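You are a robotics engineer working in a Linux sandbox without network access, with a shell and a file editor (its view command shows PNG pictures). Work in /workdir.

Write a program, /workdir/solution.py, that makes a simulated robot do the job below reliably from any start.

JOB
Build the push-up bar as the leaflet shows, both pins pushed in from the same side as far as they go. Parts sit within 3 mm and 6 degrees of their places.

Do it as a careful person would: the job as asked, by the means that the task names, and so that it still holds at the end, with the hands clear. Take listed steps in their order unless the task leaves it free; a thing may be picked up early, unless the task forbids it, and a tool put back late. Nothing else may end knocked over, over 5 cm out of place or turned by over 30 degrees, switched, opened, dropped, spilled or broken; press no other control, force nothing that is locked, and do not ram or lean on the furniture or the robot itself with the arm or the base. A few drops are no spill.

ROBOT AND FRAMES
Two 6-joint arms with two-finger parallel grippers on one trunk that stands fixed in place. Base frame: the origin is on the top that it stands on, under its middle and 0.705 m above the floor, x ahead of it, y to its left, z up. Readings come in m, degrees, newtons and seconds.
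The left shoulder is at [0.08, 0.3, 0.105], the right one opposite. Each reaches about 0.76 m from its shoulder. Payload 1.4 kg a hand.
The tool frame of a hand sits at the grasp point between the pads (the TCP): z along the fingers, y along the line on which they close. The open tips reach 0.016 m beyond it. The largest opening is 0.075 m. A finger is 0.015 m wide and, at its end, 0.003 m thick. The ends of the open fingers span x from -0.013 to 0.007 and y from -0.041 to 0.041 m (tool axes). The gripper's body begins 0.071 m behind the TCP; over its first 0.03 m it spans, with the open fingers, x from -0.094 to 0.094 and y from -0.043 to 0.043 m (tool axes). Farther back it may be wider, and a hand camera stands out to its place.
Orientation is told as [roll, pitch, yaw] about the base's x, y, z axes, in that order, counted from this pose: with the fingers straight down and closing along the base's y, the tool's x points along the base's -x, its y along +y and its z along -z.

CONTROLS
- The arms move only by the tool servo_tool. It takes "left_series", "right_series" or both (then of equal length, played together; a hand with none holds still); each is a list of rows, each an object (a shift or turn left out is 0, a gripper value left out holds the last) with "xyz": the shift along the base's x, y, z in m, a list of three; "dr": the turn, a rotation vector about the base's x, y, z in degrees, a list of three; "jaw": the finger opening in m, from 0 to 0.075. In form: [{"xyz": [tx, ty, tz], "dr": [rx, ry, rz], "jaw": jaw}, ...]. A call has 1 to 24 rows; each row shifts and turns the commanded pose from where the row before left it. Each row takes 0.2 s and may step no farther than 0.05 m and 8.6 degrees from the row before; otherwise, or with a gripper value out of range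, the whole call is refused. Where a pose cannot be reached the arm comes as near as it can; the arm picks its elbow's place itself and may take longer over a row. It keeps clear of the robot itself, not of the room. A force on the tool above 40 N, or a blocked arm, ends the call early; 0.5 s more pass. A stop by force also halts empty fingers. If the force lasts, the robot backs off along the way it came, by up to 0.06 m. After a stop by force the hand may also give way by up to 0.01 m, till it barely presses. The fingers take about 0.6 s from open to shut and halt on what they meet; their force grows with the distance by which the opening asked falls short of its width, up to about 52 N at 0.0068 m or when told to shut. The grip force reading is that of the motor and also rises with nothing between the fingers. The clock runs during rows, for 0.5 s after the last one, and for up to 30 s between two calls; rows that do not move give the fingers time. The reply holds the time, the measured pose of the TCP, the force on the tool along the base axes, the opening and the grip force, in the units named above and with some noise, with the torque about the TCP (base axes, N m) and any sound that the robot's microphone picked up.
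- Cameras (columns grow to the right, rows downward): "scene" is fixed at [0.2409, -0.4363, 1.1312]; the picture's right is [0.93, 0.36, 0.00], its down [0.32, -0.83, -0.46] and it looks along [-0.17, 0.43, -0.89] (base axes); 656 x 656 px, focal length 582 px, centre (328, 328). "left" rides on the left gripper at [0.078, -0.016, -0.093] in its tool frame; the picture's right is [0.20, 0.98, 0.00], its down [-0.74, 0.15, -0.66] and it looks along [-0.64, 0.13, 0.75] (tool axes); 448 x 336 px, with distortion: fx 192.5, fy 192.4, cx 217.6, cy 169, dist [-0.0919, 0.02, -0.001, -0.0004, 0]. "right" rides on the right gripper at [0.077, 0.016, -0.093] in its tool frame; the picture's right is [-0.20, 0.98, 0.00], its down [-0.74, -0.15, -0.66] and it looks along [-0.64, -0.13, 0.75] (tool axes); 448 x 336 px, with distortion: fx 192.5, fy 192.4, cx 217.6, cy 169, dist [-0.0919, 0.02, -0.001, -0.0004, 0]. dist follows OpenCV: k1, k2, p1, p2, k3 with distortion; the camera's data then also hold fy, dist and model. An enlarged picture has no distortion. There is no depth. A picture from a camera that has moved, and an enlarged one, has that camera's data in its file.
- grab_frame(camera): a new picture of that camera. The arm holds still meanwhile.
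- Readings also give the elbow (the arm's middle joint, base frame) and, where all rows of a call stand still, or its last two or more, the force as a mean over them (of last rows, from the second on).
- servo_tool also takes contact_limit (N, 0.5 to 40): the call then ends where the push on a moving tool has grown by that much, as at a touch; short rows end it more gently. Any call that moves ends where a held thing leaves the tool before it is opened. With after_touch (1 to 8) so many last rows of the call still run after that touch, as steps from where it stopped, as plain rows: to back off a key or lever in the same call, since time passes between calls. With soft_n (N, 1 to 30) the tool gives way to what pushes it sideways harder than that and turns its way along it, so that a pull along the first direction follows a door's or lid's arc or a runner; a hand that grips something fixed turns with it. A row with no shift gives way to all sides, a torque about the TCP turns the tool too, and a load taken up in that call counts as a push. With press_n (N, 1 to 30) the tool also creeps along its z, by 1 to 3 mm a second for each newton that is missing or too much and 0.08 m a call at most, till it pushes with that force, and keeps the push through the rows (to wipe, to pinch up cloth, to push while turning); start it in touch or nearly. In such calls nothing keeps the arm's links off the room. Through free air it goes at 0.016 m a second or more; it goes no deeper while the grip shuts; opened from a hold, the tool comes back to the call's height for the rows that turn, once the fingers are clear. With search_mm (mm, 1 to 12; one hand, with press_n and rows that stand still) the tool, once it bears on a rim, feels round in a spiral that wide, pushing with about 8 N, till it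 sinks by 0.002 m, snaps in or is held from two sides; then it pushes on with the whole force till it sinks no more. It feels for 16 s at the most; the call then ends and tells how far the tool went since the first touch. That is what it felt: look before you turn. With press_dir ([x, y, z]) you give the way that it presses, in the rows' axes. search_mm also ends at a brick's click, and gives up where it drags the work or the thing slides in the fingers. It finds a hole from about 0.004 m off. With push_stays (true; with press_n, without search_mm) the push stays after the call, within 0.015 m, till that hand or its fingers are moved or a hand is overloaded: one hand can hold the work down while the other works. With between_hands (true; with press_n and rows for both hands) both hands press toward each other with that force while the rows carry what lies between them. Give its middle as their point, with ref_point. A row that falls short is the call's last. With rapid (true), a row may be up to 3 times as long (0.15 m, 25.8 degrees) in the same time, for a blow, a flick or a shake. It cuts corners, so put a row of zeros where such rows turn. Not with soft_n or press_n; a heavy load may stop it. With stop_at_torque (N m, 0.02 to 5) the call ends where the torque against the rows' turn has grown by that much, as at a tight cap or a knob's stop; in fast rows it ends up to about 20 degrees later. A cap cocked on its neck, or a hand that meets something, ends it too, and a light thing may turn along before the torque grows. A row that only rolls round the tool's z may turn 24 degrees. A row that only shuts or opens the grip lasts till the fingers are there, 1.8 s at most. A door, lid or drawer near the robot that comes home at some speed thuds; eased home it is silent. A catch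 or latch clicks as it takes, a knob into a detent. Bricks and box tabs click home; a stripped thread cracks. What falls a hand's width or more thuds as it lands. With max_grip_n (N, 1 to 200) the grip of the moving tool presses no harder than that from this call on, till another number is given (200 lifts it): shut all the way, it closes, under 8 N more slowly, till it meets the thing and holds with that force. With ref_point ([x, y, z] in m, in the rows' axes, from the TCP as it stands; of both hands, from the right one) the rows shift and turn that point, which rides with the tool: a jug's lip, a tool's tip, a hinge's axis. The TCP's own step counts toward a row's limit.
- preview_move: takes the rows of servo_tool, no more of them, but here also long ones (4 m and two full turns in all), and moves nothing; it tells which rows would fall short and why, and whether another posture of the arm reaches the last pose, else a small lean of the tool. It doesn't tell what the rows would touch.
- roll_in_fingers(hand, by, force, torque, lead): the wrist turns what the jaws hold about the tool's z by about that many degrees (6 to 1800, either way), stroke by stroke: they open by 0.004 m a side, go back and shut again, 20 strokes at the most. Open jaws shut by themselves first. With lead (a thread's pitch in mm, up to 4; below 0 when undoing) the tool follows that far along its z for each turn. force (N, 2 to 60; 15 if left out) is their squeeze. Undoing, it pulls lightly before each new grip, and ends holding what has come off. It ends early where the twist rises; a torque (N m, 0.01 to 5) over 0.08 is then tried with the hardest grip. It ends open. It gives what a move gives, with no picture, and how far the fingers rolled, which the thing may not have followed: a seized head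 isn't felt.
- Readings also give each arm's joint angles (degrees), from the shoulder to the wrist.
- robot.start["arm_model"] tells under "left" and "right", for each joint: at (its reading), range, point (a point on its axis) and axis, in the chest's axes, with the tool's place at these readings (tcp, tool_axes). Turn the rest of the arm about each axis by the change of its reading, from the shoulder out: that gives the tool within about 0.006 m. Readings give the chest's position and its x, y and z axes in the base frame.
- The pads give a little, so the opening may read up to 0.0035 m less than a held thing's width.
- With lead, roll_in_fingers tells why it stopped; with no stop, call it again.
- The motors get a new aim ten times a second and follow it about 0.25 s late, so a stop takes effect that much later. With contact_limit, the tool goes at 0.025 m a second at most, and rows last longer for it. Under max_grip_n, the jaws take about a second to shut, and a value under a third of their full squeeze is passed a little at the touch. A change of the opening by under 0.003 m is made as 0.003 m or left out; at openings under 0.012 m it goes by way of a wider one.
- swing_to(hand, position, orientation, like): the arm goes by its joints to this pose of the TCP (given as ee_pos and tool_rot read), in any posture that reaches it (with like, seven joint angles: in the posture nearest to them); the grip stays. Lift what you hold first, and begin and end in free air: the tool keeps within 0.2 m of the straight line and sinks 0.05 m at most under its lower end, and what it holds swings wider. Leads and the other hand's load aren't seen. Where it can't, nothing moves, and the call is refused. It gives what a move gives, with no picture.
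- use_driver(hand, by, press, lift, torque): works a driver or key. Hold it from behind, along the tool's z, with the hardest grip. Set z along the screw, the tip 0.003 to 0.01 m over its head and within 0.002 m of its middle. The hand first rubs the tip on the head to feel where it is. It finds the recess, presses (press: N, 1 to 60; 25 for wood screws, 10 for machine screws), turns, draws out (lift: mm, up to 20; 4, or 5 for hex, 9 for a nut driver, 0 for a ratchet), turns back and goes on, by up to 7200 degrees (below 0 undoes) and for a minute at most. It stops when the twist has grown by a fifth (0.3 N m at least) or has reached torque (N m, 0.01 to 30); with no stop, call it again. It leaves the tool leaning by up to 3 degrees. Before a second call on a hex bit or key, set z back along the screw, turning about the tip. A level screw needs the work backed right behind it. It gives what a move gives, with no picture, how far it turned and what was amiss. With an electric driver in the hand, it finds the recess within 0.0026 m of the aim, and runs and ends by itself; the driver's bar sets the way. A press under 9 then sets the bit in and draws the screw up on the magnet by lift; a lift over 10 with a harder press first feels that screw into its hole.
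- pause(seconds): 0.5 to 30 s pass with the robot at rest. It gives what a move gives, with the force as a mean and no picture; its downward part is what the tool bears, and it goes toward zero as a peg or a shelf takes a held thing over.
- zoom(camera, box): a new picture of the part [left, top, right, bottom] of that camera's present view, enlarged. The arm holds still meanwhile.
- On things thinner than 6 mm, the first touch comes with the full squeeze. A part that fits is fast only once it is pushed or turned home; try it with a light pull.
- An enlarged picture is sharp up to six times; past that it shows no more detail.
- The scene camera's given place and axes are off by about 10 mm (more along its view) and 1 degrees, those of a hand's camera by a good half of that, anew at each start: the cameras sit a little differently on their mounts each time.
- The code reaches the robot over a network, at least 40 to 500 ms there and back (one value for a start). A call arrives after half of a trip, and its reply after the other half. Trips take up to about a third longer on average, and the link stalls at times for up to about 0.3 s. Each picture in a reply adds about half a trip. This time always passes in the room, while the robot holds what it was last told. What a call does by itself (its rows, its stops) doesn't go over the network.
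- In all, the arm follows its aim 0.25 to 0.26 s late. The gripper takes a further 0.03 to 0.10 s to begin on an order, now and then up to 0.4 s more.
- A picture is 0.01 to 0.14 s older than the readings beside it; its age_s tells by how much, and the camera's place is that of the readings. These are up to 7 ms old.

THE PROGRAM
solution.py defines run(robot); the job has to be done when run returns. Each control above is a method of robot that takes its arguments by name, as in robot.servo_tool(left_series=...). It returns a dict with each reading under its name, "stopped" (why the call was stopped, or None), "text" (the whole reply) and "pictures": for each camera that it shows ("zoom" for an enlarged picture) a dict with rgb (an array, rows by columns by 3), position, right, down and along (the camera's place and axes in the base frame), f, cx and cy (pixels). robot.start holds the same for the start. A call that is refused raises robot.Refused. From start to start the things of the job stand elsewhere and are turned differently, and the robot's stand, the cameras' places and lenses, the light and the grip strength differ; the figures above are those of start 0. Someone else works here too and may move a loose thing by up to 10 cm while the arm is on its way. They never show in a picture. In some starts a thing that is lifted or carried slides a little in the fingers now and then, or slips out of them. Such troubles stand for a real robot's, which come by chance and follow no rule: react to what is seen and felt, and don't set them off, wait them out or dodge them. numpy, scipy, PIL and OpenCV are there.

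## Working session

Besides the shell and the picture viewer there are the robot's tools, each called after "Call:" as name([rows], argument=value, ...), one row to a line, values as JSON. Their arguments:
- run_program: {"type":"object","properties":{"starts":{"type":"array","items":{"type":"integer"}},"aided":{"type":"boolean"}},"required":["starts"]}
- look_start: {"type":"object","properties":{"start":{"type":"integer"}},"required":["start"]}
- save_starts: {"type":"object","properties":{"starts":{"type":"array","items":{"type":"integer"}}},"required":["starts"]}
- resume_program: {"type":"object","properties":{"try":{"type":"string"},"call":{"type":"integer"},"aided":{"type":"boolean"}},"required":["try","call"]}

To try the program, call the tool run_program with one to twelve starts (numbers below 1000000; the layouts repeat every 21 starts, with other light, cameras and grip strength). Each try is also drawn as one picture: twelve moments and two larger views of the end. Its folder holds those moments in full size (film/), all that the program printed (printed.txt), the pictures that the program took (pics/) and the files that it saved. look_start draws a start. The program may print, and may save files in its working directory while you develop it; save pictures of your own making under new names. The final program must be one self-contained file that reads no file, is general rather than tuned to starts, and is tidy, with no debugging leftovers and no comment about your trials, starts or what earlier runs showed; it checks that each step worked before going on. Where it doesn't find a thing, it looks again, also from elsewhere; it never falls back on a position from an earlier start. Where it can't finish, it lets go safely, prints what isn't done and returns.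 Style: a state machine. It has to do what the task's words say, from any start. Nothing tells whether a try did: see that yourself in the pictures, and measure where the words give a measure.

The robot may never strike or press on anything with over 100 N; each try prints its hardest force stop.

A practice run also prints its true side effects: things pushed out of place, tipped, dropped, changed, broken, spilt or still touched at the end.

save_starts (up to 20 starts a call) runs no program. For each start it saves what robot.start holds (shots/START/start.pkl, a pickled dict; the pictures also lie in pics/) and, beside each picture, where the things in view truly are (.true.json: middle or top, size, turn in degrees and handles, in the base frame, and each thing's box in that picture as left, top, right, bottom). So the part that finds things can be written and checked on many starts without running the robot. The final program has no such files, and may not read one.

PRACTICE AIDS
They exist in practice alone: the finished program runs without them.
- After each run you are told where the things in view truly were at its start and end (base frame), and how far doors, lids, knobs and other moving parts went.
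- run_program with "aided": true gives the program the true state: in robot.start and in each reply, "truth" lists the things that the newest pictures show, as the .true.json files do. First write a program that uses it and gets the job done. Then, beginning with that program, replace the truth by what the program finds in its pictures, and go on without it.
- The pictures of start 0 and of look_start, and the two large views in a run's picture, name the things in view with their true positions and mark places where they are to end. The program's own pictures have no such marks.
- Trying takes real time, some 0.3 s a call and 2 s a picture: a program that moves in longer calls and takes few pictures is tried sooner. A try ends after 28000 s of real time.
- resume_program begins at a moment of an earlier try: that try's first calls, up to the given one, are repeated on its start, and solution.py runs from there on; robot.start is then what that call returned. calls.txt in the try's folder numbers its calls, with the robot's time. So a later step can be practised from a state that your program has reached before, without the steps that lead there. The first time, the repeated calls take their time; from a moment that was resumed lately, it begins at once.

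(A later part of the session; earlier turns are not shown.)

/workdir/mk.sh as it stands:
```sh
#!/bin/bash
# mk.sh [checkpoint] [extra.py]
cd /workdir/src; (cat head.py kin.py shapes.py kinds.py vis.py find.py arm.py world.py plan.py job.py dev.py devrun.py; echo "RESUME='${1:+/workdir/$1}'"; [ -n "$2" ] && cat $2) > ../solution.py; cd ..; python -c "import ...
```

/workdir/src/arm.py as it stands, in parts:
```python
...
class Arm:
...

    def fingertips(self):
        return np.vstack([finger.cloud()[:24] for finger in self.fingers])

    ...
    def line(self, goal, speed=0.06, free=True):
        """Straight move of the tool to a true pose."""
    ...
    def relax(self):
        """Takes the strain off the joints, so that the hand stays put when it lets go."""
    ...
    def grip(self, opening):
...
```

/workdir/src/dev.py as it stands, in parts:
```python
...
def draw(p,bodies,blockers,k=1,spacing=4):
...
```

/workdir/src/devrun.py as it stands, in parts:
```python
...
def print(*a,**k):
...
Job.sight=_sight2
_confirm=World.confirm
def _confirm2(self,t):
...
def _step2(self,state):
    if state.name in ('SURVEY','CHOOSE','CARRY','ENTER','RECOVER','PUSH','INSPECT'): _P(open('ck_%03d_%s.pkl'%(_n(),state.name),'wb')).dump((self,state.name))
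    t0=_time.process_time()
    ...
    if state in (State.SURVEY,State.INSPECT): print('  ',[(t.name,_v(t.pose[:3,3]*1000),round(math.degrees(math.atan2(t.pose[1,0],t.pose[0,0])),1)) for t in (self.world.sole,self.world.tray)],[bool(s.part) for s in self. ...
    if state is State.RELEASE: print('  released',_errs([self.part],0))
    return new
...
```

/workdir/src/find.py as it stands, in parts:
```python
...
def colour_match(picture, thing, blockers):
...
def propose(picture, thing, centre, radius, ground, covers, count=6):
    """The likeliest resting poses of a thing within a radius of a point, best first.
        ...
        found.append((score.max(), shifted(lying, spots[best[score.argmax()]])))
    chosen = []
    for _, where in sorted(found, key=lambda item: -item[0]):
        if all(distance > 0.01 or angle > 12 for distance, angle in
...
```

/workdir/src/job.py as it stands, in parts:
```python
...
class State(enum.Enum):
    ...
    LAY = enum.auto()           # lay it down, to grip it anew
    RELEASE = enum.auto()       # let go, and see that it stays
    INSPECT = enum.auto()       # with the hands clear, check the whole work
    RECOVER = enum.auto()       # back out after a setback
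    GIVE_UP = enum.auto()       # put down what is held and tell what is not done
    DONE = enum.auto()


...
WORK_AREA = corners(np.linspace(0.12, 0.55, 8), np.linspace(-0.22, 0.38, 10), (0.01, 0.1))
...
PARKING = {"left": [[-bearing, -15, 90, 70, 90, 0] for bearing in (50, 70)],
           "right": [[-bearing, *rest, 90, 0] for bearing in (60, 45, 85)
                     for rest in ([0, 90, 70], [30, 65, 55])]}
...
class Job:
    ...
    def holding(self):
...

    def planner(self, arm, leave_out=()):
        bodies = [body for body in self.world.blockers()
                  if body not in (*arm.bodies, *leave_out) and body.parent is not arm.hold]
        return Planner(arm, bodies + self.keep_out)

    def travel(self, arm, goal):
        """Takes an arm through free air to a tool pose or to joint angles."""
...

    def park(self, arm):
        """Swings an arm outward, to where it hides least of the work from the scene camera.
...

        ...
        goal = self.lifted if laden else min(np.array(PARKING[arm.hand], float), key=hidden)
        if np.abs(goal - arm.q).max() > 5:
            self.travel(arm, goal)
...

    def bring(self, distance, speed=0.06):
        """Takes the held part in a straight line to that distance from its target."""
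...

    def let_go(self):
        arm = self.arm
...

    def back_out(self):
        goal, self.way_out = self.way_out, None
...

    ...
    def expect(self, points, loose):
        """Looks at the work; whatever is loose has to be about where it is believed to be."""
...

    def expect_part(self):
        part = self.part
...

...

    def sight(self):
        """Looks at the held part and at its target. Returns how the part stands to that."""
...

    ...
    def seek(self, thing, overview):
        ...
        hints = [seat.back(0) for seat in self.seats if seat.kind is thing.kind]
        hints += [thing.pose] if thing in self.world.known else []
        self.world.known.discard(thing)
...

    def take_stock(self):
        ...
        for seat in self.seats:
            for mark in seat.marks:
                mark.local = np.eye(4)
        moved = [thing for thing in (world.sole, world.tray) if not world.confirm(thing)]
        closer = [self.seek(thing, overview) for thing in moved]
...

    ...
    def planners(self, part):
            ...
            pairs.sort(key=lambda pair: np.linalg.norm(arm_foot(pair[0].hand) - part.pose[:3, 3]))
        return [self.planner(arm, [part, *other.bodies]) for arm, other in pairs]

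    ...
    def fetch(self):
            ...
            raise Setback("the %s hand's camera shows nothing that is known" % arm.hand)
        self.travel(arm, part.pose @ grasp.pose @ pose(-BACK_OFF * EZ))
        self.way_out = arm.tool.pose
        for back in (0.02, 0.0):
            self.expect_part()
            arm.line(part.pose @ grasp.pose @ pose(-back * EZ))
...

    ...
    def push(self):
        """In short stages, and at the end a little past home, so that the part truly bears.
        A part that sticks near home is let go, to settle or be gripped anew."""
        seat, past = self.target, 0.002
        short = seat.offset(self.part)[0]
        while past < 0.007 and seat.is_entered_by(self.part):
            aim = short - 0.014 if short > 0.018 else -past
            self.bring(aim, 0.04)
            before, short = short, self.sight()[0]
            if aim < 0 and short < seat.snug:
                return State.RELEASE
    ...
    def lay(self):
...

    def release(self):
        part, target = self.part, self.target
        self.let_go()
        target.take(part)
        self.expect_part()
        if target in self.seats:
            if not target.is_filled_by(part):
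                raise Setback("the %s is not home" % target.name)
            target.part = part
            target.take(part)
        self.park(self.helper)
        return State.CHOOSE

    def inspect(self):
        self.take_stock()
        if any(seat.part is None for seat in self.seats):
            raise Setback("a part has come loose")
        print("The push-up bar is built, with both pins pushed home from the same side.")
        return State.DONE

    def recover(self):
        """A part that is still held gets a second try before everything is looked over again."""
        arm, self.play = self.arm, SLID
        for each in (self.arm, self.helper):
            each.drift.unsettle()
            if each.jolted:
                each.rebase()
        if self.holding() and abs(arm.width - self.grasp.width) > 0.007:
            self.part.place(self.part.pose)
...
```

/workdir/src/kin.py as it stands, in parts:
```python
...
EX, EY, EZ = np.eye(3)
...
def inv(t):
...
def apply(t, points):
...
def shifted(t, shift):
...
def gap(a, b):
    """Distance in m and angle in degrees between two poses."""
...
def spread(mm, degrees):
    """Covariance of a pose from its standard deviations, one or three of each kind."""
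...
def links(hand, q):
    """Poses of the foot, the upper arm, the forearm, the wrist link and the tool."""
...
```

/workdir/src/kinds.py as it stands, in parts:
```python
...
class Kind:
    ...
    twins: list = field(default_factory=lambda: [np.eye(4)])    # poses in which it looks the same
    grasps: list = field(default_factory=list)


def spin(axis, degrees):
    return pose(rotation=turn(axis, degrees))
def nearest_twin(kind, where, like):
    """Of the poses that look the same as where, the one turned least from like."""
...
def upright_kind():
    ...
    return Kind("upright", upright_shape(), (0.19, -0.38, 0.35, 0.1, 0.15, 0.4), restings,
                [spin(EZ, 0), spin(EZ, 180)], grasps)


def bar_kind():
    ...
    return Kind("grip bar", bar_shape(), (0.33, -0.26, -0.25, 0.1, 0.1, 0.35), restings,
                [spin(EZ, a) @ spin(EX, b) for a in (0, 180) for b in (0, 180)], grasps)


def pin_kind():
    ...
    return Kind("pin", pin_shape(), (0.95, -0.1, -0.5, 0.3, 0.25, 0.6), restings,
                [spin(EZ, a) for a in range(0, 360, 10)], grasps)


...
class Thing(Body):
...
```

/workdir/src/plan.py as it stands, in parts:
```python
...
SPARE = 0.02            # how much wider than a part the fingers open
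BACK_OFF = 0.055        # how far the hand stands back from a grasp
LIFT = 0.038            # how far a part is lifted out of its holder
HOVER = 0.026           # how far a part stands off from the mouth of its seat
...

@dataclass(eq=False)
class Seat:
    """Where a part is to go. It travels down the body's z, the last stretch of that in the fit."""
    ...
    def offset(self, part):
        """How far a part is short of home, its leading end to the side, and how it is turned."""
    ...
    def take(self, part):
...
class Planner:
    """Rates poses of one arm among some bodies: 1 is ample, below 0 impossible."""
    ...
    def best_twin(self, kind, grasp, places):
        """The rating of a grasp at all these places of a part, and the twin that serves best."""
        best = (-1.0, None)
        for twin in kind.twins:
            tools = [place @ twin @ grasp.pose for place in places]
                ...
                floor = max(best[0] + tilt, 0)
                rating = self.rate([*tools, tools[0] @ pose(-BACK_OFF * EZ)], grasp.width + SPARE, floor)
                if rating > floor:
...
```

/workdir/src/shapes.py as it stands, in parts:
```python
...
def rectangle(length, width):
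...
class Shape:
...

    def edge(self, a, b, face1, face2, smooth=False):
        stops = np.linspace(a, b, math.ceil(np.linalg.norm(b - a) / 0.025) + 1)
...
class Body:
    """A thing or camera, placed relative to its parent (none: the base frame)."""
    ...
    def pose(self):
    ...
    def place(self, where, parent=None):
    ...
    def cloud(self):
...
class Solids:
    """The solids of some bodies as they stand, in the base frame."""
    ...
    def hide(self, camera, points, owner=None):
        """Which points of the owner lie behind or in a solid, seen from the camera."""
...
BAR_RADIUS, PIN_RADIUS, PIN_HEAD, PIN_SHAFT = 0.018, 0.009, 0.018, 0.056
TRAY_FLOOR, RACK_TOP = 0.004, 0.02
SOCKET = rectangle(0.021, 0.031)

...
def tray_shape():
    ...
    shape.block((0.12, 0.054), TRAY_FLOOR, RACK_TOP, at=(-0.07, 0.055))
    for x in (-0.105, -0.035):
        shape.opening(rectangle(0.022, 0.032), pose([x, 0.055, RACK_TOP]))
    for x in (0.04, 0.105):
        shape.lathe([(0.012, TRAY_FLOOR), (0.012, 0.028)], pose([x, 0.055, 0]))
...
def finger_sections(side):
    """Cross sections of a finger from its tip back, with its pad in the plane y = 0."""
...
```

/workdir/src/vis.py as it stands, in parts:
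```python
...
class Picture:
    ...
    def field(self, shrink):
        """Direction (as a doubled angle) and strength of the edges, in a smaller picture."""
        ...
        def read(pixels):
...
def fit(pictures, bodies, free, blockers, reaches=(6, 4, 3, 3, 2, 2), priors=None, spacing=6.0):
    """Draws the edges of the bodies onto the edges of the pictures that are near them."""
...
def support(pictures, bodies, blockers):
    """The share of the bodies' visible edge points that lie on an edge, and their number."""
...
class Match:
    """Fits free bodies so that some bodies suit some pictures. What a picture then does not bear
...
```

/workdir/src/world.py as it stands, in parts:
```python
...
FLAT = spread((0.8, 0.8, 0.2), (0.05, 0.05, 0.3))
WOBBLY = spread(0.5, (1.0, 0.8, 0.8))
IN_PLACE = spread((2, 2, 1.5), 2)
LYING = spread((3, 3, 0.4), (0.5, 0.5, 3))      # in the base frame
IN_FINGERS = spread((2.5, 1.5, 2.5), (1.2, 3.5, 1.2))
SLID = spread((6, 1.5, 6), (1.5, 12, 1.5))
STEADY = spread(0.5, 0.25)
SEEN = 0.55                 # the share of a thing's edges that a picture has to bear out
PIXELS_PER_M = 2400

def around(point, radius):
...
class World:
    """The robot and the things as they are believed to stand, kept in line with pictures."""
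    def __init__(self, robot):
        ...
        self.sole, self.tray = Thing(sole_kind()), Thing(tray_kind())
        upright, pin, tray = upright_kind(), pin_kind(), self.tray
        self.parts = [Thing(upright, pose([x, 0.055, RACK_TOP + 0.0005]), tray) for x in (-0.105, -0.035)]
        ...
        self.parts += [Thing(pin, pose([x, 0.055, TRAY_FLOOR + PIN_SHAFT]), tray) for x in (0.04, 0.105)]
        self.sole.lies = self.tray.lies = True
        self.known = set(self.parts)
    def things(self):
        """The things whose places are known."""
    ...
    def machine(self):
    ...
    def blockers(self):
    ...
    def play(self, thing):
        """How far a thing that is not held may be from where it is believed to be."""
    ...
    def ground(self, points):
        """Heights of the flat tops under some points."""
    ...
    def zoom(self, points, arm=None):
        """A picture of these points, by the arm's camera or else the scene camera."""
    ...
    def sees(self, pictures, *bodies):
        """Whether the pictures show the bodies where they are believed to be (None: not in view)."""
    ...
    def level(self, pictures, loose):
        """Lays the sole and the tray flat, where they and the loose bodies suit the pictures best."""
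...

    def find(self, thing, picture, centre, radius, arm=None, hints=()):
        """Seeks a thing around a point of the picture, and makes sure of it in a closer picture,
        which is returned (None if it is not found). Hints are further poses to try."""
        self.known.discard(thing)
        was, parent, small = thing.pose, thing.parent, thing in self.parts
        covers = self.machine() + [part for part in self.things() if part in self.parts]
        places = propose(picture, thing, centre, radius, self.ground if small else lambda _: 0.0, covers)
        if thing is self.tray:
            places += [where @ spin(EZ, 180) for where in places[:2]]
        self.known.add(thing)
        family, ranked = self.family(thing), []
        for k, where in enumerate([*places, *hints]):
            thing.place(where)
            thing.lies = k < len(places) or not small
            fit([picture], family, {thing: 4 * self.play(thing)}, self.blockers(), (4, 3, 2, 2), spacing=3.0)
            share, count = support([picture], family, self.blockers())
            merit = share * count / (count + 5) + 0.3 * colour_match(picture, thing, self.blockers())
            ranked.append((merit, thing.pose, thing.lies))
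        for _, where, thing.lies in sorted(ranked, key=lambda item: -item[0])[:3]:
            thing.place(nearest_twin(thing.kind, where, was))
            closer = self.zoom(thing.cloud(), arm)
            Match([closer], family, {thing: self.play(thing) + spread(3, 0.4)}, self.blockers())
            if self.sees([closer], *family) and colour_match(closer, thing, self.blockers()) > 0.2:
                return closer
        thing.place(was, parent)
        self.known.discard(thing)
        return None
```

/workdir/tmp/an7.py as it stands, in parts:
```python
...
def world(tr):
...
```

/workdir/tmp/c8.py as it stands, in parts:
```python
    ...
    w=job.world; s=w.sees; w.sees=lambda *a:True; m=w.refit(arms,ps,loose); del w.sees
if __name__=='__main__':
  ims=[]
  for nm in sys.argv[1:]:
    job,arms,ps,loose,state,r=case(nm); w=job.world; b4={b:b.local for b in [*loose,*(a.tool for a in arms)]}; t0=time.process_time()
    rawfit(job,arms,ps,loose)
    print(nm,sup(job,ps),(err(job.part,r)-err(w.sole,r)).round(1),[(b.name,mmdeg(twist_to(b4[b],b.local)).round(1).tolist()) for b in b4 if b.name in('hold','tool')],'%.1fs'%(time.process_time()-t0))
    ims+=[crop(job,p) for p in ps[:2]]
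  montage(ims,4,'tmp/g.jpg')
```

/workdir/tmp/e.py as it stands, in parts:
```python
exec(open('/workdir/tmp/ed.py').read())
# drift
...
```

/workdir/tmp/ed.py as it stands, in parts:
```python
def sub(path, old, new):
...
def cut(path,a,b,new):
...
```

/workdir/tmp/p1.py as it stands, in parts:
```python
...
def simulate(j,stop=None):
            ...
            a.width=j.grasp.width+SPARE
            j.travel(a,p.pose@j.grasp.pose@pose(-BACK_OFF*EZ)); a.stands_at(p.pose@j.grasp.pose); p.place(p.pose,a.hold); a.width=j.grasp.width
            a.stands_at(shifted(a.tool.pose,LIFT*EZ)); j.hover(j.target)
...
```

```bash
cd /workdir && cat > tmp/e40.py <<'E'
exec(open('tmp/ed.py').read())
# holders
sub('kinds','''    grasps: list = field(default_factory=list)

''','''    grasps: list = field(default_factory=list)
    holders: list = field(default_factory=list)                 # its places in the tray

''')
sub('kinds','''                [spin(EZ, 0), spin(EZ, 180)], grasps)
''','''                [spin(EZ, 0), spin(EZ, 180)], grasps, [pose([x, 0.055, RACK_TOP + 0.0005]) for x in RACK_XS])
''')
sub('kinds','''                [spin(EZ, a) @ spin(EX, b) for a in (0, 180) for b in (0, 180)], grasps)
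''','''                [spin(EZ, a) @ spin(EX, b) for a in (0, 180) for b in (0, 180)], grasps,
                [pose([0, -0.055, TRAY_FLOOR + BAR_RADIUS])])
''')
sub('kinds','''                [spin(EZ, a) for a in range(0, 360, 10)], grasps)
''','''                [spin(EZ, a) for a in range(0, 360, 10)], grasps,
                [pose([x, 0.055, TRAY_FLOOR + PIN_SHAFT]) for x in PIN_HOLDER_XS])
''')
sub('shapes','TRAY_FLOOR, RACK_TOP = 0.004, 0.02\n','TRAY_FLOOR, RACK_TOP, RACK_XS, PIN_HOLDER_XS = 0.004, 0.02, (-0.105, -0.035), (0.04, 0.105)\n')
sub('shapes','for x in (-0.105, -0.035):','for x in RACK_XS:')
sub('shapes','for x in (0.04, 0.105):','for x in PIN_HOLDER_XS:')
cut('world','        upright, pin, tray = upright_kind()','        self.sole.lies =','''        self.parts = [Thing(kind, holder, self.tray) for kind in (upright_kind(), bar_kind(), pin_kind())
                      for holder in kind.holders]
''')
sub('job','''        hints += [thing.pose] if''','''        hints += [self.world.tray.pose @ holder for holder in thing.kind.holders]
        hints += [thing.pose] if''')
# stand-off
sub('plan','BACK_OFF = 0.055        # how far the hand stands back from a grasp\n','')
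sub('plan','''@dataclass(eq=False)
class Seat:''','''def stand_off(kind, grasp):
    """How far the hand stands back from a grasp, for its fingertips to be well clear of the part."""
    points = apply(inv(grasp.pose), kind.shape.edges[:, :3])
    return max(0.055, 0.034 - points[np.abs(points[:, 0]) < 0.025, 2].min(initial=0))


@dataclass(eq=False)
class Seat:''')
sub('plan','''        best = (-1.0, None)
        for twin in kind.twins:''','''        best, back = (-1.0, None), pose(-stand_off(kind, grasp) * EZ)
        for twin in kind.twins:''')
sub('plan','tools[0] @ pose(-BACK_OFF * EZ)]','tools[0] @ back]')
sub('job','''        self.travel(arm, part.pose @ grasp.pose @ pose(-BACK_OFF * EZ))
        self.way_out = arm.tool.pose
        for back in (0.02, 0.0):
''','''        start = stand_off(part.kind, grasp)
        self.travel(arm, part.pose @ grasp.pose @ pose(-start * EZ))
        self.way_out = arm.tool.pose
        for back in (start - 0.012, 0.015, 0.0):
''')
cut('job','    def let_go(self):','    def back_out','''    def open_hand(self):
        """Opens the fingers a little wider than the part, ready to draw back along them."""
        self.arm.grip(self.grasp.width + SPARE)
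        self.way_out = self.arm.tool.pose @ pose(-stand_off(self.part.kind, self.grasp) * EZ)

    def let_go(self):
        self.arm.relax()
        self.open_hand()
        self.part.place(self.part.pose)

    def fingertips_behind(self, distance):
        """The tool pose at which the shut fingertips are that far from the head of a pin that is home."""
        frame, axes = self.target.body.pose, self.arm.tool.pose[:3, :3]
        tool = pose(frame[:3, 3] - 0.013 * axes[:, 2], axes)
        tips = apply(inv(frame) @ tool, np.linspace(*finger_sections(1)[:2], 17).reshape(-1, 3))
        foremost = tips[np.hypot(*tips[:, :2].T) < PIN_RADIUS - 0.001, 2].min()
        return shifted(tool, (PIN_HEAD + distance - foremost) * frame[:3, 2])

''')
sub('job','''            self.let_go()


def run''','''            self.let_go()
            self.back_out()


def run''')
cut('job','    def expect_part(self):','    def sight(self):','''    def expect_part(self, seated=False):
        part = self.part
        loose = {part: self.world.play(part)} | (self.marks() if seated else {})
        self.expect(np.vstack([part.cloud(), around(part.pose[:3, 3], 0.04)]), loose)

    def straighten(self, seat):
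        """Takes a seat to be as it is when nothing strains it."""
        for mark in seat.marks:
            mark.local = np.eye(4)

    def marks(self):
        """The target's marks, set straight, with the leeway that they and the sole have."""
        self.straighten(self.target)
        return {mark: WOBBLY for mark in self.target.marks} | {self.world.sole: FLAT for _ in self.target.marks}

''')
sub('job','''            for mark in seat.marks:
                mark.local = np.eye(4)
        moved''','''            self.straighten(seat)
        moved''')
sub('job','''    RELEASE = enum.auto()       # let go, and see that it stays
''','''    RELEASE = enum.auto()       # let go
    PRESS = enum.auto()         # press a pin's head home with the fingertips
    CHECK = enum.auto()         # draw the hand back, and see that the part stays
''')
sub('job','''        A part that sticks near home is let go, to settle or be gripped anew."""
        seat, past = self.target, 0.002
        short = seat.offset(self.part)[0]
''','''        A part that sticks near home is let go, to settle, be pressed or be gripped anew."""
        seat, past = self.target, 0.002
        short, enough = seat.offset(self.part)[0], 0.005 if seat in self.pin_seats else seat.snug
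''')
sub('job','''            self.bring(aim, 0.04)
''','''            self.straighten(seat)
            self.bring(aim, 0.04)
''')
sub('job','if aim < 0 and short < seat.snug:','if aim < 0 and short < enough:')
cut('job','    def release(self):','        if target in self.seats:\n            if not','''    def release(self):
        self.let_go()
        return State.PRESS if self.target in self.pin_seats else State.CHECK

    def press(self):
        """A pin springs back a little as it is let go. Pressed and eased off slowly, it stays."""
        arm, pin, seat = self.arm, self.part, self.target
        pin.place(pin.pose, seat.body)
        arm.line(self.fingertips_behind(seat.offset(pin)[0] + 0.014), free=False)
        arm.grip(0.0)
        self.way_out = arm.tool.pose
        self.expect_part(seated=True)
        for past in (0.003, 0.005):
            for distance in (-past, 0.012):
                arm.line(self.fingertips_behind(distance), 0.02, free=False)
            seat.take(pin)
            self.expect_part(seated=True)
            if seat.offset(pin)[0] < seat.snug:
                break
        self.open_hand()
        return State.CHECK

    def check(self):
        part, target = self.part, self.target
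        self.back_out()
        target.take(part)
        self.expect_part(seated=True)
''')
# parked ghost
sub('arm','''    def fingertips(self):''','''    def ghost(self, q):
        """The arm's bodies as they would stand at other joint angles."""
        return [Body("link", body.shape, where) for body, where in zip([*self.links, self.tool], links(self.hand, q))]

    def fingertips(self):''')
cut('job','    def park(self, arm):','        if np.abs(goal - arm.q)','''    def parking(self, arm):
        """The outward posture in which an arm hides least of the work from the scene camera."""
        return min(np.array(PARKING[arm.hand], float),
                   key=lambda q: Solids(arm.ghost(q)).hide(self.world.eye, WORK_AREA).sum())

    def park(self, arm):
        """An arm that holds a part goes back over the place where that lay."""
        laden = arm is self.arm and self.holding() and self.lifted is not None
        goal = self.lifted if laden else self.parking(arm)
''')
sub('job','''    def planner(self, arm, leave_out=()):''','''    def planner(self, arm, leave_out=(), instead=()):''')
sub('job','return Planner(arm, bodies + self.keep_out)','return Planner(arm, [*bodies, *instead, *self.keep_out])')
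sub('job','''        return [self.planner(arm, [part, *other.bodies]) for arm, other in pairs]''','''        return [self.planner(arm, [part, *other.bodies], other.ghost(self.parking(other))) for arm, other in pairs]''')
sub('devrun',"'PUSH','INSPECT')","'PUSH','INSPECT','RELEASE')")
sub('devrun',"if state is State.RELEASE: print('  released'","if state is State.CHECK: print('  released'")
sub('devrun',"_confirm=World.confirm","""_ep=Job.expect_part
def _ep2(self,seated=False):
    _ep(self,seated)
    if seated: print('      seated %.1f'%(1000*self.target.offset(self.part)[0]))
Job.expect_part=_ep2
_confirm=World.confirm""")
E
python tmp/e40.py && sed -i 's/pose(-BACK_OFF\*EZ)/pose(-stand_off(p.kind,j.grasp)*EZ)/g' tmp/p1.py && grep -n BACK_OFF src/*.py; ./mk.sh && (time python tmp/p1.py 0 1 2 3 4 5 6 7 8 9 > tmp/p1a.out & python tmp/p1.py 10 11 12 13 14 15 16 17 18 19 > tmp/p1b.out; wait) 2>&1 | tail -3; cat tmp/p1a.out tmp/p1b.out
```

```text
real	1m16.010s
user	1m16.145s
sys	0m0.435s
 0 |upr 27 1.0 1.0 |upr 27 1.0 1.0 |gri 24 1.0 1.0 |pin* -52 1.0 0.7 |pin 90 1.0 0.8 B |pin* 60 1.0 1.0 |pin 97 1.0 0.8 W(d0.27 ax0.6 el16) 7s
 1 |upr 27 1.0 1.0 |upr 27 1.0 1.0 |gri 24 1.0 1.0 |pin* 60 1.0 1.0 |pin 90 1.0 0.9 W(d0.26 ax0.4 el17) |pin* -52 1.0 0.7 |pin 97 0.8 0.9 W(d0.34 ax0.5 el19) 6s
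 2 |upr 27 1.0 1.0 |upr 27 1.0 1.0 |gri 24 1.0 1.0 |pin* 60 1.0 1.0 |pin 90 1.0 0.9 W(d0.29 ax0.4 el16) |pin* -52 1.0 0.7 |pin 97 0.8 0.9 W(d0.34 ax0.5 el17) 6s
 3 |upr 36 0.9 1.0 |upr 27 1.0 1.0 |gri 0 0.9 0.9 |pin* 60 1.0 0.8 |pin 104 1.0 0.7 B |pin* -60 0.7 0.4 |pin 104 1.0 0.7 W(d0.36 ax0.2 el18) 10s
 4 |upr 27 1.0 1.0 |upr 27 1.0 1.0 |gri 0 0.9 0.9 |pin* 60 1.0 1.0 |pin 90 0.9 0.8 W(d0.28 ax0.6 el28) |pin* -52 1.0 0.7 |pin 97 0.6 0.5 W(d0.33 ax0.5 el20) 6s
 5 |upr 18 0.4 0.7 |upr 27 1.0 1.0 |gri 0 0.9 0.9 |pin* 60 1.0 1.0 |pin 97 1.0 0.7 NOSHOW |pin* 60 1.0 1.0 |pin 104 1.0 0.7 B 11s
 6 |upr 27 0.5 1.0 |upr 27 1.0 1.0 |gri -12 1.0 1.0 |pin* 60 1.0 1.0 |pin 97 1.0 0.9 B |pin* 60 1.0 1.0 |pin 104 1.0 0.7 W(d0.39 ax0.2 el17) 8s
 7 |upr 27 1.0 1.0 |upr 27 1.0 1.0 |gri 12 1.0 1.0 |pin* 60 1.0 1.0 |pin 97 1.0 0.9 W(d0.27 ax0.4 el15) |pin* 60 1.0 1.0 |pin 97 1.0 0.9 W(d0.30 ax0.5 el17) 6s
 8 |upr 27 0.7 1.0 |upr 27 1.0 1.0 |gri 0 0.9 0.9 |pin* 52 1.0 0.8 |pin 104 1.0 0.7 W(d0.30 ax0.4 el33) |pin* -52 1.0 0.7 |pin 90 0.9 0.8 W(d0.38 ax0.4 el18) 8s
 9 |upr 27 1.0 1.0 |upr 27 1.0 1.0 |gri 12 1.0 1.0 |pin* 60 1.0 1.0 |pin 97 1.0 0.9 B |pin* 60 1.0 1.0 |pin 97 1.0 0.9 W(d0.26 ax0.6 el16) 7s
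10 |upr 27 1.0 1.0 |upr 27 1.0 1.0 |gri 0 0.9 0.9 |pin* 60 1.0 1.0 |pin 90 1.0 0.9 W(d0.26 ax0.2 el34) |pin* -52 1.0 0.7 |pin 97 0.9 0.7 W(d0.33 ax0.5 el19) 6s
11 |upr 27 1.0 1.0 |upr 27 1.0 1.0 |gri 0 0.9 0.9 |pin* 60 1.0 1.0 |pin 97 1.0 0.9 B |pin* 60 1.0 1.0 |pin 104 0.8 0.7 W(d0.33 ax0.2 el14) 7s
12 |upr 27 1.0 1.0 |upr 27 1.0 1.0 |gri 12 1.0 1.0 |pin* 60 1.0 1.0 |pin 97 1.0 0.9 B |pin* 60 1.0 1.0 |pin 90 1.0 0.9 W(d0.24 ax0.4 el17) 7s
13 |upr 27 1.0 1.0 |upr 27 1.0 1.0 |gri 12 1.0 0.9 |pin* 60 1.0 1.0 |pin 97 1.0 0.9 B |pin* 60 1.0 1.0 |pin 90 1.0 0.9 W(d0.31 ax0.4 el19) 7s
14 |upr 27 0.7 1.0 |upr 27 1.0 1.0 |gri 0 0.9 0.9 |pin* 60 1.0 0.6 |pin 97 0.7 0.5 B |pin* -52 1.0 0.7 |pin 97 1.0 0.9 W(d0.33 ax0.5 el6) 8s
15 |upr 27 1.0 1.0 |upr 27 1.0 1.0 |gri 12 1.0 1.0 |pin* 60 1.0 1.0 |pin 97 1.0 0.9 B |pin* -52 1.0 0.7 |pin 97 0.9 0.8 W(d0.28 ax0.5 el19) 8s
16 |upr 27 1.0 1.0 |upr 27 1.0 1.0 |gri 0 0.9 0.9 |pin* -52 1.0 0.7 |pin 97 1.0 0.7 W(d0.24 ax0.6 el20) |pin* -52 1.0 0.7 |pin 104 0.6 0.7 W(d0.32 ax0.3 el15) 9s
17 |upr 27 0.8 0.8 |upr 27 1.0 1.0 |gri 0 0.9 0.9 |pin* 60 1.0 1.0 |pin 104 1.0 0.6 B |pin* 60 1.0 1.0 |R:pin -60 0.8 0.8 NOSHOW 21s
18 |upr 27 1.0 1.0 |upr 27 1.0 1.0 |gri 0 0.9 0.9 |pin* 60 1.0 1.0 |pin 97 1.0 0.7 NOSHOW |pin* 60 1.0 1.0 |pin 104 1.0 0.7 NOSHOW 9s
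19 |upr 27 1.0 0.9 |upr 27 1.0 1.0 |gri 0 0.9 0.9 |pin* 60 1.0 1.0 |pin 97 0.6 0.9 W(d0.28 ax0.5 el29) |pin* -52 1.0 0.7 |pin 97 0.8 0.9 W(d0.34 ax0.2 el17) 5s
```

```bash
cd /workdir && cat > tmp/e41.py <<'E'
exec(open('tmp/ed.py').read())
sub('world','''            if self.sees([closer], *family) and colour_match(closer, thing, self.blockers()) > 0.2:
                return closer
        thing.place(was, parent)
        self.known.discard(thing)
        return None
''','''            if small and support([closer], family, self.blockers())[0] < 0.85:
                self.prop_up(thing, closer)
            if (self.sees([closer], *family) and colour_match(closer, thing, self.blockers()) > 0.2
                    and not self.doubles(thing)):
                return closer
        thing.place(was, parent)
        self.known.discard(thing)
        return None

    def doubles(self, thing):
        """Whether a thing has been put where another of its kind is."""
        return any(other is not thing and other.kind is thing.kind
                   and np.linalg.norm(other.cloud().mean(0) - thing.cloud().mean(0)) < 0.012 for other in self.things())

    def prop_up(self, part, picture):
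        """Takes a part to lean on something, its low end on a flat top, if that suits a picture better."""
        flat, before = part.pose, support([picture], [part], self.blockers())[0]
        Match([picture], [part], {part: LEANING}, self.blockers())
        cloud, ray = part.cloud(), (part.pose - picture.camera.pose)[:3, 3]
        floor = np.min([self.ground(cloud + shift) for shift in level(rectangle(0.008, 0.008), 0)], axis=0)
        part.place(shifted(part.pose, -(cloud[:, 2] - floor).min() * ray / ray[2]))
        fit([picture], [part], {part: IN_PLACE}, self.blockers(), (3, 3, 2, 2))
        if support([picture], [part], self.blockers())[0] > before + 0.05:
            part.lies = False
        else:
            part.place(flat)
''')
sub('world','''            ranked.append((merit, thing.pose, thing.lies))''','''            if not self.doubles(thing):
                ranked.append((merit, thing.pose, thing.lies))''')
sub('world','IN_FINGERS = spread','LEANING = spread(4, 6)\nIN_FINGERS = spread')
E
python tmp/e41.py; cat > tmp/d1.py <<'E'
exec(open('/workdir/tmp/rp.py').read())
def upg(j):
    for k,n in zip([j.world.parts[i].kind for i in (0,2,3)],(upright_kind(),bar_kind(),pin_kind())): k.holders=n.holders
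def err(t,rb):
    tr=next(r['truth'] for _,_,r in rb.log[:rb.n+1][::-1] if r.get('truth'))
    c=(lambda p:(p.min(0)+p.max(0))/2)(np.vstack(t.shape.hulls)); c=apply(t.pose,c)*1000
    o=min([o for o in tr if t.name in o['name']],key=lambda o:np.linalg.norm(np.array(o['centre'])*1000-c)); return c-np.array(o['centre'])*1000,o
ims=[]
for run,ck,pi,first,centre in (('runs/018_start8',40,0,38,(.3745,.2354,0)),('runs/018_start8',59,0,57,(.307,.318,0)),('runs/018_start18',140,3,126,(.4267,.2662,0))):
    j,st,rb=load(run,ck); upg(j); w=j.world; t=w.parts[pi]
    print([ (i,rb.log[i][0],rb.log[i][1]) for i in range(first-3,first+5)])
    continue
E
python tmp/d1.py
```

```text
[(35, 'zoom', {'camera': 'scene', 'box': [419, 258, 574, 413]}), (36, 'zoom', {'camera': 'scene', 'box': [424, 313, 609, 498]}), (37, 'zoom', {'camera': 'scene', 'box': [462, 266, 613, 417]}), (38, 'zoom', {'camera': 'scene', 'box': [500, 268, 649, 417]}), (39, 'zoom', {'camera': 'scene', 'box': [296, 197, 612, 513]}), (40, 'zoom', {'camera': 'scene', 'box': [375, 228, 523, 376]}), (41, 'servo_tool', {'left_series': [{'xyz': [0.0, 0.0, 0.0], 'dr': [0.0, 0.0, 0.0], 'jaw': 0.05}]}), (42, 'servo_tool', {'left_series': [{'xyz': [-0.001780700754043879, -0.0036310467915086075, -0.00924185368768951], 'dr': [-1.5999588906021027, 2.5019251426741733, -0.07218868418500582]}, {'xyz': [0.00310573659433791, -0.004294715381069403, -0.002162449676932271], 'dr': [-0.03676333576487561, 1.0366901548229146, -1.613959092460981]}, {'xyz': [0.007779139783656852, -0.008672905243973128, -0.0012912432456507472], 'dr': [0.5824802964165275, 1.352593596733156, -3.739580557449678]}, {'xyz': [0.010434732201832553, -0.012826829812082885, -0.0016992126409303698], 'dr': [0.9258969603686424, 1.8915681740189132, -5.362877333393523]}, {'xyz':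 [0.009628547013248556, -0.013296125468214848, -0.0015273265752597798], 'dr': [1.0333740974045225, 1.8377069881781587, -5.38654795972051]}, {'xyz': [0.008815971280064172, -0.013717979204263486, -0.0013548733920604739], 'dr': [1.1376952300033651, 1.7779468549193524, -5.409303587277604]}, {'xyz': [0.009279097946065074, -0.01343721613919624, -0.006087232011906252], 'dr': [0.7063875808572014, 2.6372495073567053, -5.448652590289253]}, {'xyz': [0.00957015567681685, -0.013543834583330971, -0.010760444644847489], 'dr': [0.3965379024158379, 3.5580015926798354, -5.521328433181043]}, {'xyz': [0.008476432240359655, -0.014340986009068746, -0.010493657568503956], 'dr': [0.5968516003469515, 3.5320807075895644, -5.608582569335799]}, {'xyz': [0.007339468098555291, -0.015014351767424605, -0.01021133691969836], 'dr': [0.7918092392459607, 3.4949558215151897, -5.6918306080103935]}, {'xyz': [0.006174789964413674, -0.0155665131190863, -0.009916652770411205], 'dr': [0.9810843419983314, 3.447631703527679, -5.7708502855270245]}, {'xyz': [0.00499644385794662, -0.01600195813704275, -0.00961275017003188], 'dr': [1.1645105919135186, 3.391057549341724, -5.8454406210441725]}, {'xyz': [0.003816780530355446, -0.0163267272105439, -0.009302725151313085], 'dr': [1.3420649398720024, 3.326103849809194, -5.915422522904587]}, {'xyz': [0.002646310295903953, -0.016548038436524082, -0.008989601344451786], 'dr': [1.5138475781739722, 3.253542533221219, -5.9806392802180595]}, {'xyz': [0.0014936282963401992, -0.016673905335076455, -0.0086763073894853], 'dr': [1.6800593389820155, 3.1740307852336507, -6.040956938129574]}, {'xyz': [0.00011350431230283675, -0.01665803094825763, -0.01293743407684339], 'dr': [2.011827101844636, 4.141464207493515, -6.107295380281904]}, {'xyz': [-0.000935163610908174, -0.008156357952709803, -0.008476975518434099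], 'dr': [1.2326606887990212, 2.539605977654506, -3.093859435056471]}, {'xyz': [-0.000935163610908174, -0.008156357952709747, -0.008476975518434071], 'dr': [1.2326606887990184, 2.5396059776545052, -3.0938594350564665]}, {'xyz': [-0.0018338536162409436, -0.00786324408554423, -0.00813851252764046], 'dr': [1.353588372348189, 2.4812971556588916, -3.1332401270368018]}, {'xyz': [-0.001833853616240999, -0.00786324408554423, -0.00813851252764046], 'dr': [1.3535883723481936, 2.4812971556588903, -3.1332401270368067]}, {'xyz': [-0.0026380001818325782, -0.007467234141231238, -0.007781378615917961], 'dr': [1.4708491486946125, 2.4199793243392396, -3.165232227027425]}, {'xyz': [-0.0026380001818326337, -0.007467234141231294, -0.007781378615917961], 'dr': [1.4708491486946127, 2.4199793243392427, -3.1652322270274262]}, {'xyz': [-0.0035132225479229118, -0.007814391152585698, -0.008245018346462074], 'dr': [1.7152661667003395, 2.6068242718856927, -3.5044192799321423]}, {'xyz': [-0.00208244623851761, -0.0041316253194023655, -0.004401606647921094], 'dr': [0.9644524102197412, 1.4050168348808316, -1.916981649614322]}]})]
[(54, 'zoom', {'camera': 'scene', 'box': [420, 258, 575, 413]}), (55, 'zoom', {'camera': 'scene', 'box': [424, 313, 609, 498]}), (56, 'zoom', {'camera': 'scene', 'box': [462, 267, 613, 418]}), (57, 'zoom', {'camera': 'scene', 'box': [500, 268, 650, 418]}), (58, 'zoom', {'camera': 'scene', 'box': [291, 145, 597, 451]}), (59, 'zoom', {'camera': 'scene', 'box': [365, 232, 512, 379]}), (60, 'servo_tool', {'left_series': [{'xyz': [0.0, 0.0, 0.0], 'dr': [0.0, 0.0, 0.0], 'jaw': 0.07}]}), (61, 'servo_tool', {'left_series': [{'xyz': [0.0018535670270290738, -0.001150473548431119, -0.005940946037346018], 'dr': [-0.07717586570459038, 0.6635967830811398, -1.5073240264116963]}, {'xyz': [0.0019359625532826275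, -0.006426674658076448, -0.0031394788707336807], 'dr': [0.46431900413305155, 0.23159438462944076, -3.9919632916894128]}, {'xyz': [0.001832126473586826, -0.007154570220136769, -0.0024619916620096105], 'dr': [0.6830423559902858, 0.03008288305286015, -4.33543338123352]}, {'xyz': [0.0018321264735868537, -0.00715457022013688, -0.0024619916620096105], 'dr': [0.6830423559902872, 0.03008288305285922, -4.33543338123352]}, {'xyz': [0.0025427796049262708, -0.010044906439818035, -0.003556385926982042], 'dr': [1.2682246909584192, -0.23084772127516817, -6.145673492229377]}, {'xyz': [0.0025427796049262708, -0.010044906439818035, -0.0035563859269819864], 'dr': [1.2682246909584185, -0.23084772127516145, -6.145673492229382]}, {'xyz': [0.003522251354311612, -0.0079861932118237, -0.007882209493322273], 'dr': [0.6320139458982063, 0.12819010832235353, -5.617601196890051]}, {'xyz': [0.003522251354311723, -0.007986193211823644, -0.007882209493322218], 'dr': [0.6320139458982058, 0.12819010832234937, -5.617601196890054]}, {'xyz': [0.0038140258004603633, -0.007191912260816613, -0.010528967620090979], 'dr': [0.1270057091398247, 0.22935347296563766, -5.234995824437663]}, {'xyz': [0.003814025800460419, -0.007191912260816724, -0.010528967620091007], 'dr': [0.12700570913982506, 0.229353472965635, -5.234995824437656]}, {'xyz': [0.00329267110942405, -0.007869728460921044, -0.010124797176714023], 'dr': [0.12182907246349617, -0.22120880500341308, -5.127086913212832]}, {'xyz': [0.0032926711094239947, -0.007869728460921044, -0.010124797176714023], 'dr': [0.12182907246349724, -0.22120880500341178, -5.127086913212832]}, {'xyz': [0.0027169452244217296, -0.008536506350335649, -0.00963495513224491], 'dr': [0.08423198579567381, -0.6621798110824618, -4.975732179570948]}, {'xyz': [0.0027169452244217296, -0.008536506350335593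, -0.009634955132244938], 'dr': [0.08423198579567455, -0.6621798110824516, -4.975732179570951]}, {'xyz': [0.002075387781071303, -0.009165102161340755, -0.009047896926956123], 'dr': [0.017717853055433566, -1.0866697005983668, -4.7809765253519725]}, {'xyz': [0.002075387781071303, -0.009165102161340755, -0.009047896926956178], 'dr': [0.017717853055433375, -1.0866697005983685, -4.780976525351973]}, {'xyz': [0.0013392324344183582, -0.009625292263094443, -0.008862434704490801], 'dr': [-0.1735670086704164, -1.3590327027400975, -4.493183080802278]}, {'xyz': [0.0013392324344183582, -0.009625292263094443, -0.008862434704490801], 'dr': [-0.17356700867041538, -1.3590327027400955, -4.493183080802279]}, {'xyz': [8.684387701407559e-06, -0.009426907508393478, -0.016647733120955424], 'dr': [-1.9386712782990836, 0.43793807205498353, -3.742439108195743]}, {'xyz': [8.684387701407559e-06, -0.009426907508393423, -0.016647733120955424], 'dr': [-1.938671278299082, 0.43793807205498897, -3.742439108195744]}, {'xyz': [-0.0037492490856398386, -0.02103617472054048, -0.022080374048683987], 'dr': [-2.9129534388324707, -1.7177943467104315, -6.733865010872321]}, {'xyz': [-0.00321801683669104, -0.01200169200817286, -0.010868385763975294], 'dr': [-1.742834901900046, -1.1790401379039022, -3.369758947803117]}, {'xyz': [-0.0020838268284857353, -0.006631380515316476, -0.005524198598004987], 'dr': [-0.9880082154443726, -0.704903311859326, -1.7313738090807533]}, {'xyz': [-0.0011260124559635543, -0.0033317574991948984, -0.0026524506327918057], 'dr': [-0.5031330694428865, -0.36759099975458975, -0.8365761557963581]}]})]
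[(123, 'zoom', {'camera': 'scene', 'box': [218, 251, 361, 394]}), (124, 'zoom', {'camera': 'scene', 'box': [330, 254, 472, 396]}), (125, 'zoom', {'camera': 'scene', 'box': [261, 235, 431, 405]}), (126, 'zoom', {'camera': 'scene', 'box': [515, 200, 639, 324]}), (127, 'zoom', {'camera': 'scene', 'box': [381, 139, 656, 414]}), (128, 'zoom', {'camera': 'scene', 'box': [496, 197, 617, 318]}), (129, 'zoom', {'camera': 'scene', 'box': [493, 195, 614, 316]}), (130, 'zoom', {'camera': 'scene', 'box': [490, 197, 614, 321]})]
```

```bash
cd /workdir && python - <<'E'
s=open('tmp/d1.py').read()
s=s[:s.index("for run,ck")]+'''
if __name__=='__main__':
  for run,ck,pi,first,closer,centre in (('runs/018_start8',40,0,39,40,(.3745,.2354,0)),('runs/018_start8',59,0,58,59,(.307,.318,0)),('runs/018_start18',140,3,127,128,(.4267,.2662,0))):
    j,st,rb=load(run,ck); upg(j); w=j.world; t=w.parts[pi]; t0=time.time()
    pic=lambda n:Picture(rb.reply(n)['pictures']['zoom'],w.eye)
    w.zoom=lambda *a:pic(closer)
    hints=[s.back(0) for s in j.seats if s.kind is t.kind]+[w.tray.pose@h for h in t.kind.holders]
    o=w.find(t,pic(first),np.array(centre),.14,None,hints); rb.n=closer
    print(bool(o),t.lies,err(t,rb),t.pose[:3,:3].T.ravel(),support([pic(closer)],[t],w.blockers()),time.time()-t0)
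    ims.append(draw(pic(closer),w.things(),w.blockers()))
  montage(ims,3,'tmp/g.jpg',520)
'''
open('tmp/d1.py','w').write(s)
E
python tmp/d1.py
```

```text
True False (array([-4.59, 11.76, -2.2 ]), {'name': 'bar upright', 'centre': [0.328, 0.266, 0.039], 'size': [0.03, 0.05, 0.116], 'yaw': 22.0, 'tilt': 105, 'foot_top_z': [-0.002, 0.079]}) [ 0.92  0.39  0.1  -0.2   0.23  0.95  0.34 -0.89  0.29] (np.float64(0.5566396414556085), 318) 12.934524059295654
True True (array([ 1.84, -3.56,  7.75]), {'name': 'bar upright', 'centre': [0.308, 0.272, 0.024], 'size': [0.03, 0.05, 0.116], 'yaw': 134.0, 'tilt': 99, 'foot_top_z': [0.0, 0.048]}) [ 0.11 -0.11 -0.99 -0.82 -0.58 -0.03 -0.57  0.81 -0.15] (np.float64(0.8680321082909842), 237) 12.13327670097351
True False (array([-0.08,  0.01, -0.08]), {'name': 'locking pin', 'centre': [0.427, 0.266, 0.041], 'size': [0.018, 0.018, 0.074], 'yaw': 39.0, 'tilt': 176, 'foot_top_z': [0.003, 0.079]}) [ 0.88  0.48 -0.   -0.47  0.88  0.07  0.03 -0.06  1.  ] (np.float64(0.9751061635599299), 61) 2.3475329875946045
```

View /workdir/tmp/g.jpg

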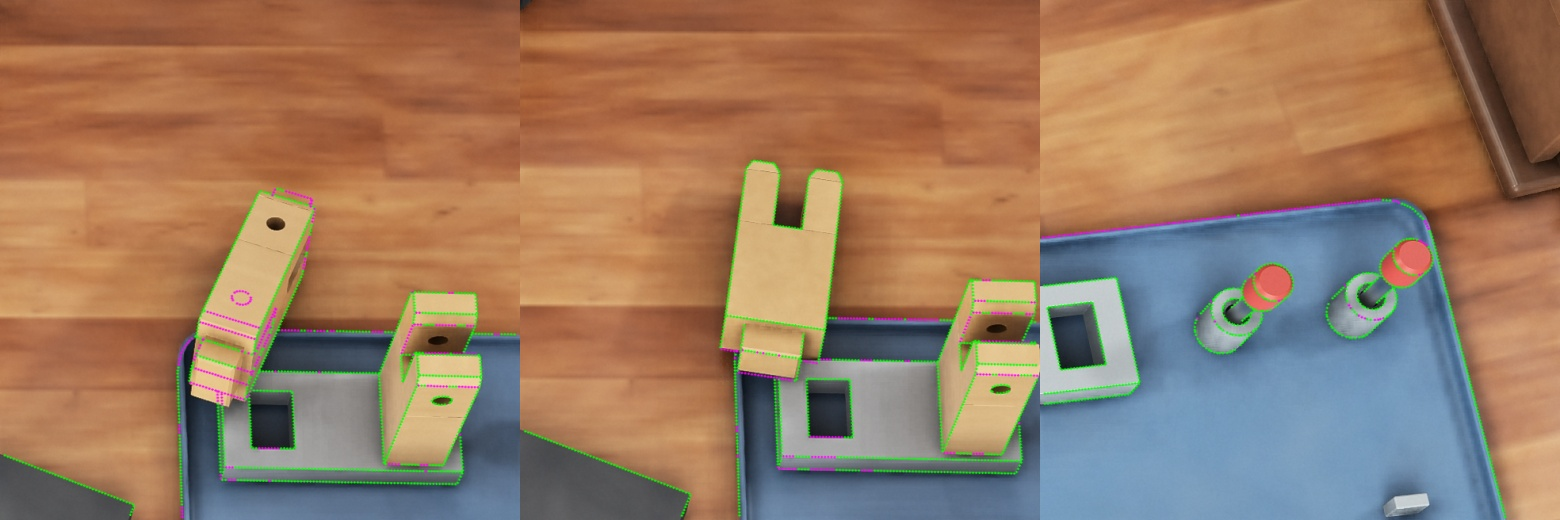

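```bash
cd /workdir && cat > tmp/e42.py <<'E'
exec(open('tmp/ed.py').read())
cut('world','    def find(self, thing, picture','','''    def find(self, thing, picture, centre, radius, arm=None, hints=()):
        """Seeks a thing around a point of the picture, and makes sure of it in a closer picture,
        which is returned (None if it is not found). Hints are further poses to try."""
        was, parent, found = thing.pose, thing.parent, []
        for where, thing.lies in self.guesses(thing, picture, centre, radius, hints):
            thing.place(nearest_twin(thing.kind, where, was))
            closer, family = self.zoom(thing.cloud(), arm), self.family(thing)
            if thing.lies and thing in self.parts:
                self.bed(thing, closer)
            else:
                Match([closer], family, {thing: self.play(thing) + spread(3, 0.4)}, self.blockers())
            if (self.sees([closer], *family) and colour_match(closer, thing, self.blockers()) > 0.2
                    and not self.doubles(thing)):
                found.append((support([closer], family, self.blockers())[0], thing.pose, thing.lies, closer))
                if found[-1][0] > CLEARLY_SEEN or thing not in self.parts:
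                    break
        if not found:
            thing.place(was, parent)
            self.known.discard(thing)
            return None
        _, thing.local, thing.lies, closer = max(found, key=lambda item: item[0])
        return closer

    def guesses(self, thing, picture, centre, radius, hints):
        """The few poses of a thing that suit a picture best, each with whether it lies loose."""
        self.known.discard(thing)
        small = thing in self.parts
        covers = self.machine() + [part for part in self.things() if part in self.parts]
        places = propose(picture, thing, centre, radius, self.ground if small else lambda _: 0.0, covers)
        for where in places[:3]:
            middle = pose(apply(where, thing.shape.middle()))
            places.append(middle @ spin(EZ, 180) @ inv(middle) @ where)
        self.known.add(thing)
        family, ranked = self.family(thing), []
        for k, where in enumerate([*places, *hints]):
            thing.place(where)
            thing.lies = k < len(places) or not small
            fit([picture], family, {thing: 4 * self.play(thing)}, self.blockers(), (4, 3, 2, 2), spacing=3.0)
            share, count = support([picture], family, self.blockers())
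            merit = share * count / (count + 5) + 0.3 * colour_match(picture, thing, self.blockers())
            if not self.doubles(thing):
                ranked.append((merit, thing.pose, thing.lies))
        return distinct(thing.kind, [guess[1:] for guess in sorted(ranked, key=lambda guess: -guess[0])], 4)

    def doubles(self, thing):
        """Whether a thing has been put where another of its kind is."""
        return any(other is not thing and other.kind is thing.kind
                   and np.linalg.norm(other.cloud().mean(0) - thing.cloud().mean(0)) < 0.012 for other in self.things())

    def bed(self, part, picture):
        """Fits a loose part to a picture. It may lean on something, but its low end is on a flat top."""
        flat, blockers, best = part.pose, self.blockers(), (-1.0, None)
        for doubt in (self.play(part) + spread(3, 0.4), LEANING):
            Match([picture], [part], {part: doubt}, blockers)
            cloud, ray = part.cloud(), (part.pose - picture.camera.pose)[:3, 3]
            floor = np.min([self.ground(cloud + shift) for shift in level(rectangle(0.008, 0.008), 0)], axis=0)
            part.place(shifted(part.pose, -(cloud[:, 2] - floor).min() * ray / ray[2]))
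            fit([picture], [part], {part: self.play(part)}, blockers, (3, 3, 2, 2))
            share = support([picture], [part], blockers)[0]
            if share > best[0] + 0.05:
                best = (share, part.pose)
            if share > CLEARLY_SEEN:
                break
        part.local = best[1]
        part.lies = part.pose[2, :3] @ flat[2, :3] > math.cos(math.radians(3))
''')
sub('world','SEEN = 0.55                 # the share of a thing\'s edges that a picture has to bear out\n','SEEN, CLEARLY_SEEN = 0.55, 0.85     # shares of a thing\'s edges that a picture bears out\n')
sub('shapes','''    def edge(self, a, b''','''    def middle(self):
        points = np.vstack(self.hulls)
        return (points.min(0) + points.max(0)) / 2

    def edge(self, a, b''')
cut('find','    chosen = []\n','','''    ranked = [(where,) for _, where in sorted(found, key=lambda item: -item[0])]
    return [where for where, in distinct(thing.kind, ranked, count)]


def distinct(kind, guesses, count):
    """The first so many guesses, each led by a pose, that are not much like an earlier one."""
    chosen = []
    for guess in guesses:
        gaps = (gap(guess[0], nearest_twin(kind, other[0], guess[0])) for other in chosen)
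        if len(chosen) < count and all(distance > 0.01 or angle > 12 for distance, angle in gaps):
            chosen.append(guess)
    return chosen
''')
E
python tmp/e42.py; sed -i 's/return c-np.array(o\[.centre.\])\*1000,o/return c-np.array(o["centre"])*1000,o.get("tilt")/' tmp/d1.py; python tmp/d1.py
```

```text
True False (array([-0.19,  0.01, -0.25]), 105) [ 0.92  0.38  0.1   0.19 -0.2  -0.96 -0.35  0.9  -0.26] (np.float64(0.8858261285936706), 307) 12.495937824249268
True False (array([-0.08,  0.01,  0.31]), 99) [ 0.1  -0.11 -0.99 -0.82 -0.58 -0.02 -0.57  0.81 -0.15] (np.float64(0.8166888033948873), 231) 20.86457133293152
True False (array([-0.08,  0.01, -0.08]), 176) [ 0.88  0.48 -0.   -0.47  0.88  0.07  0.03 -0.06  1.  ] (np.float64(0.9751061635599299), 61) 2.7090766429901123
```

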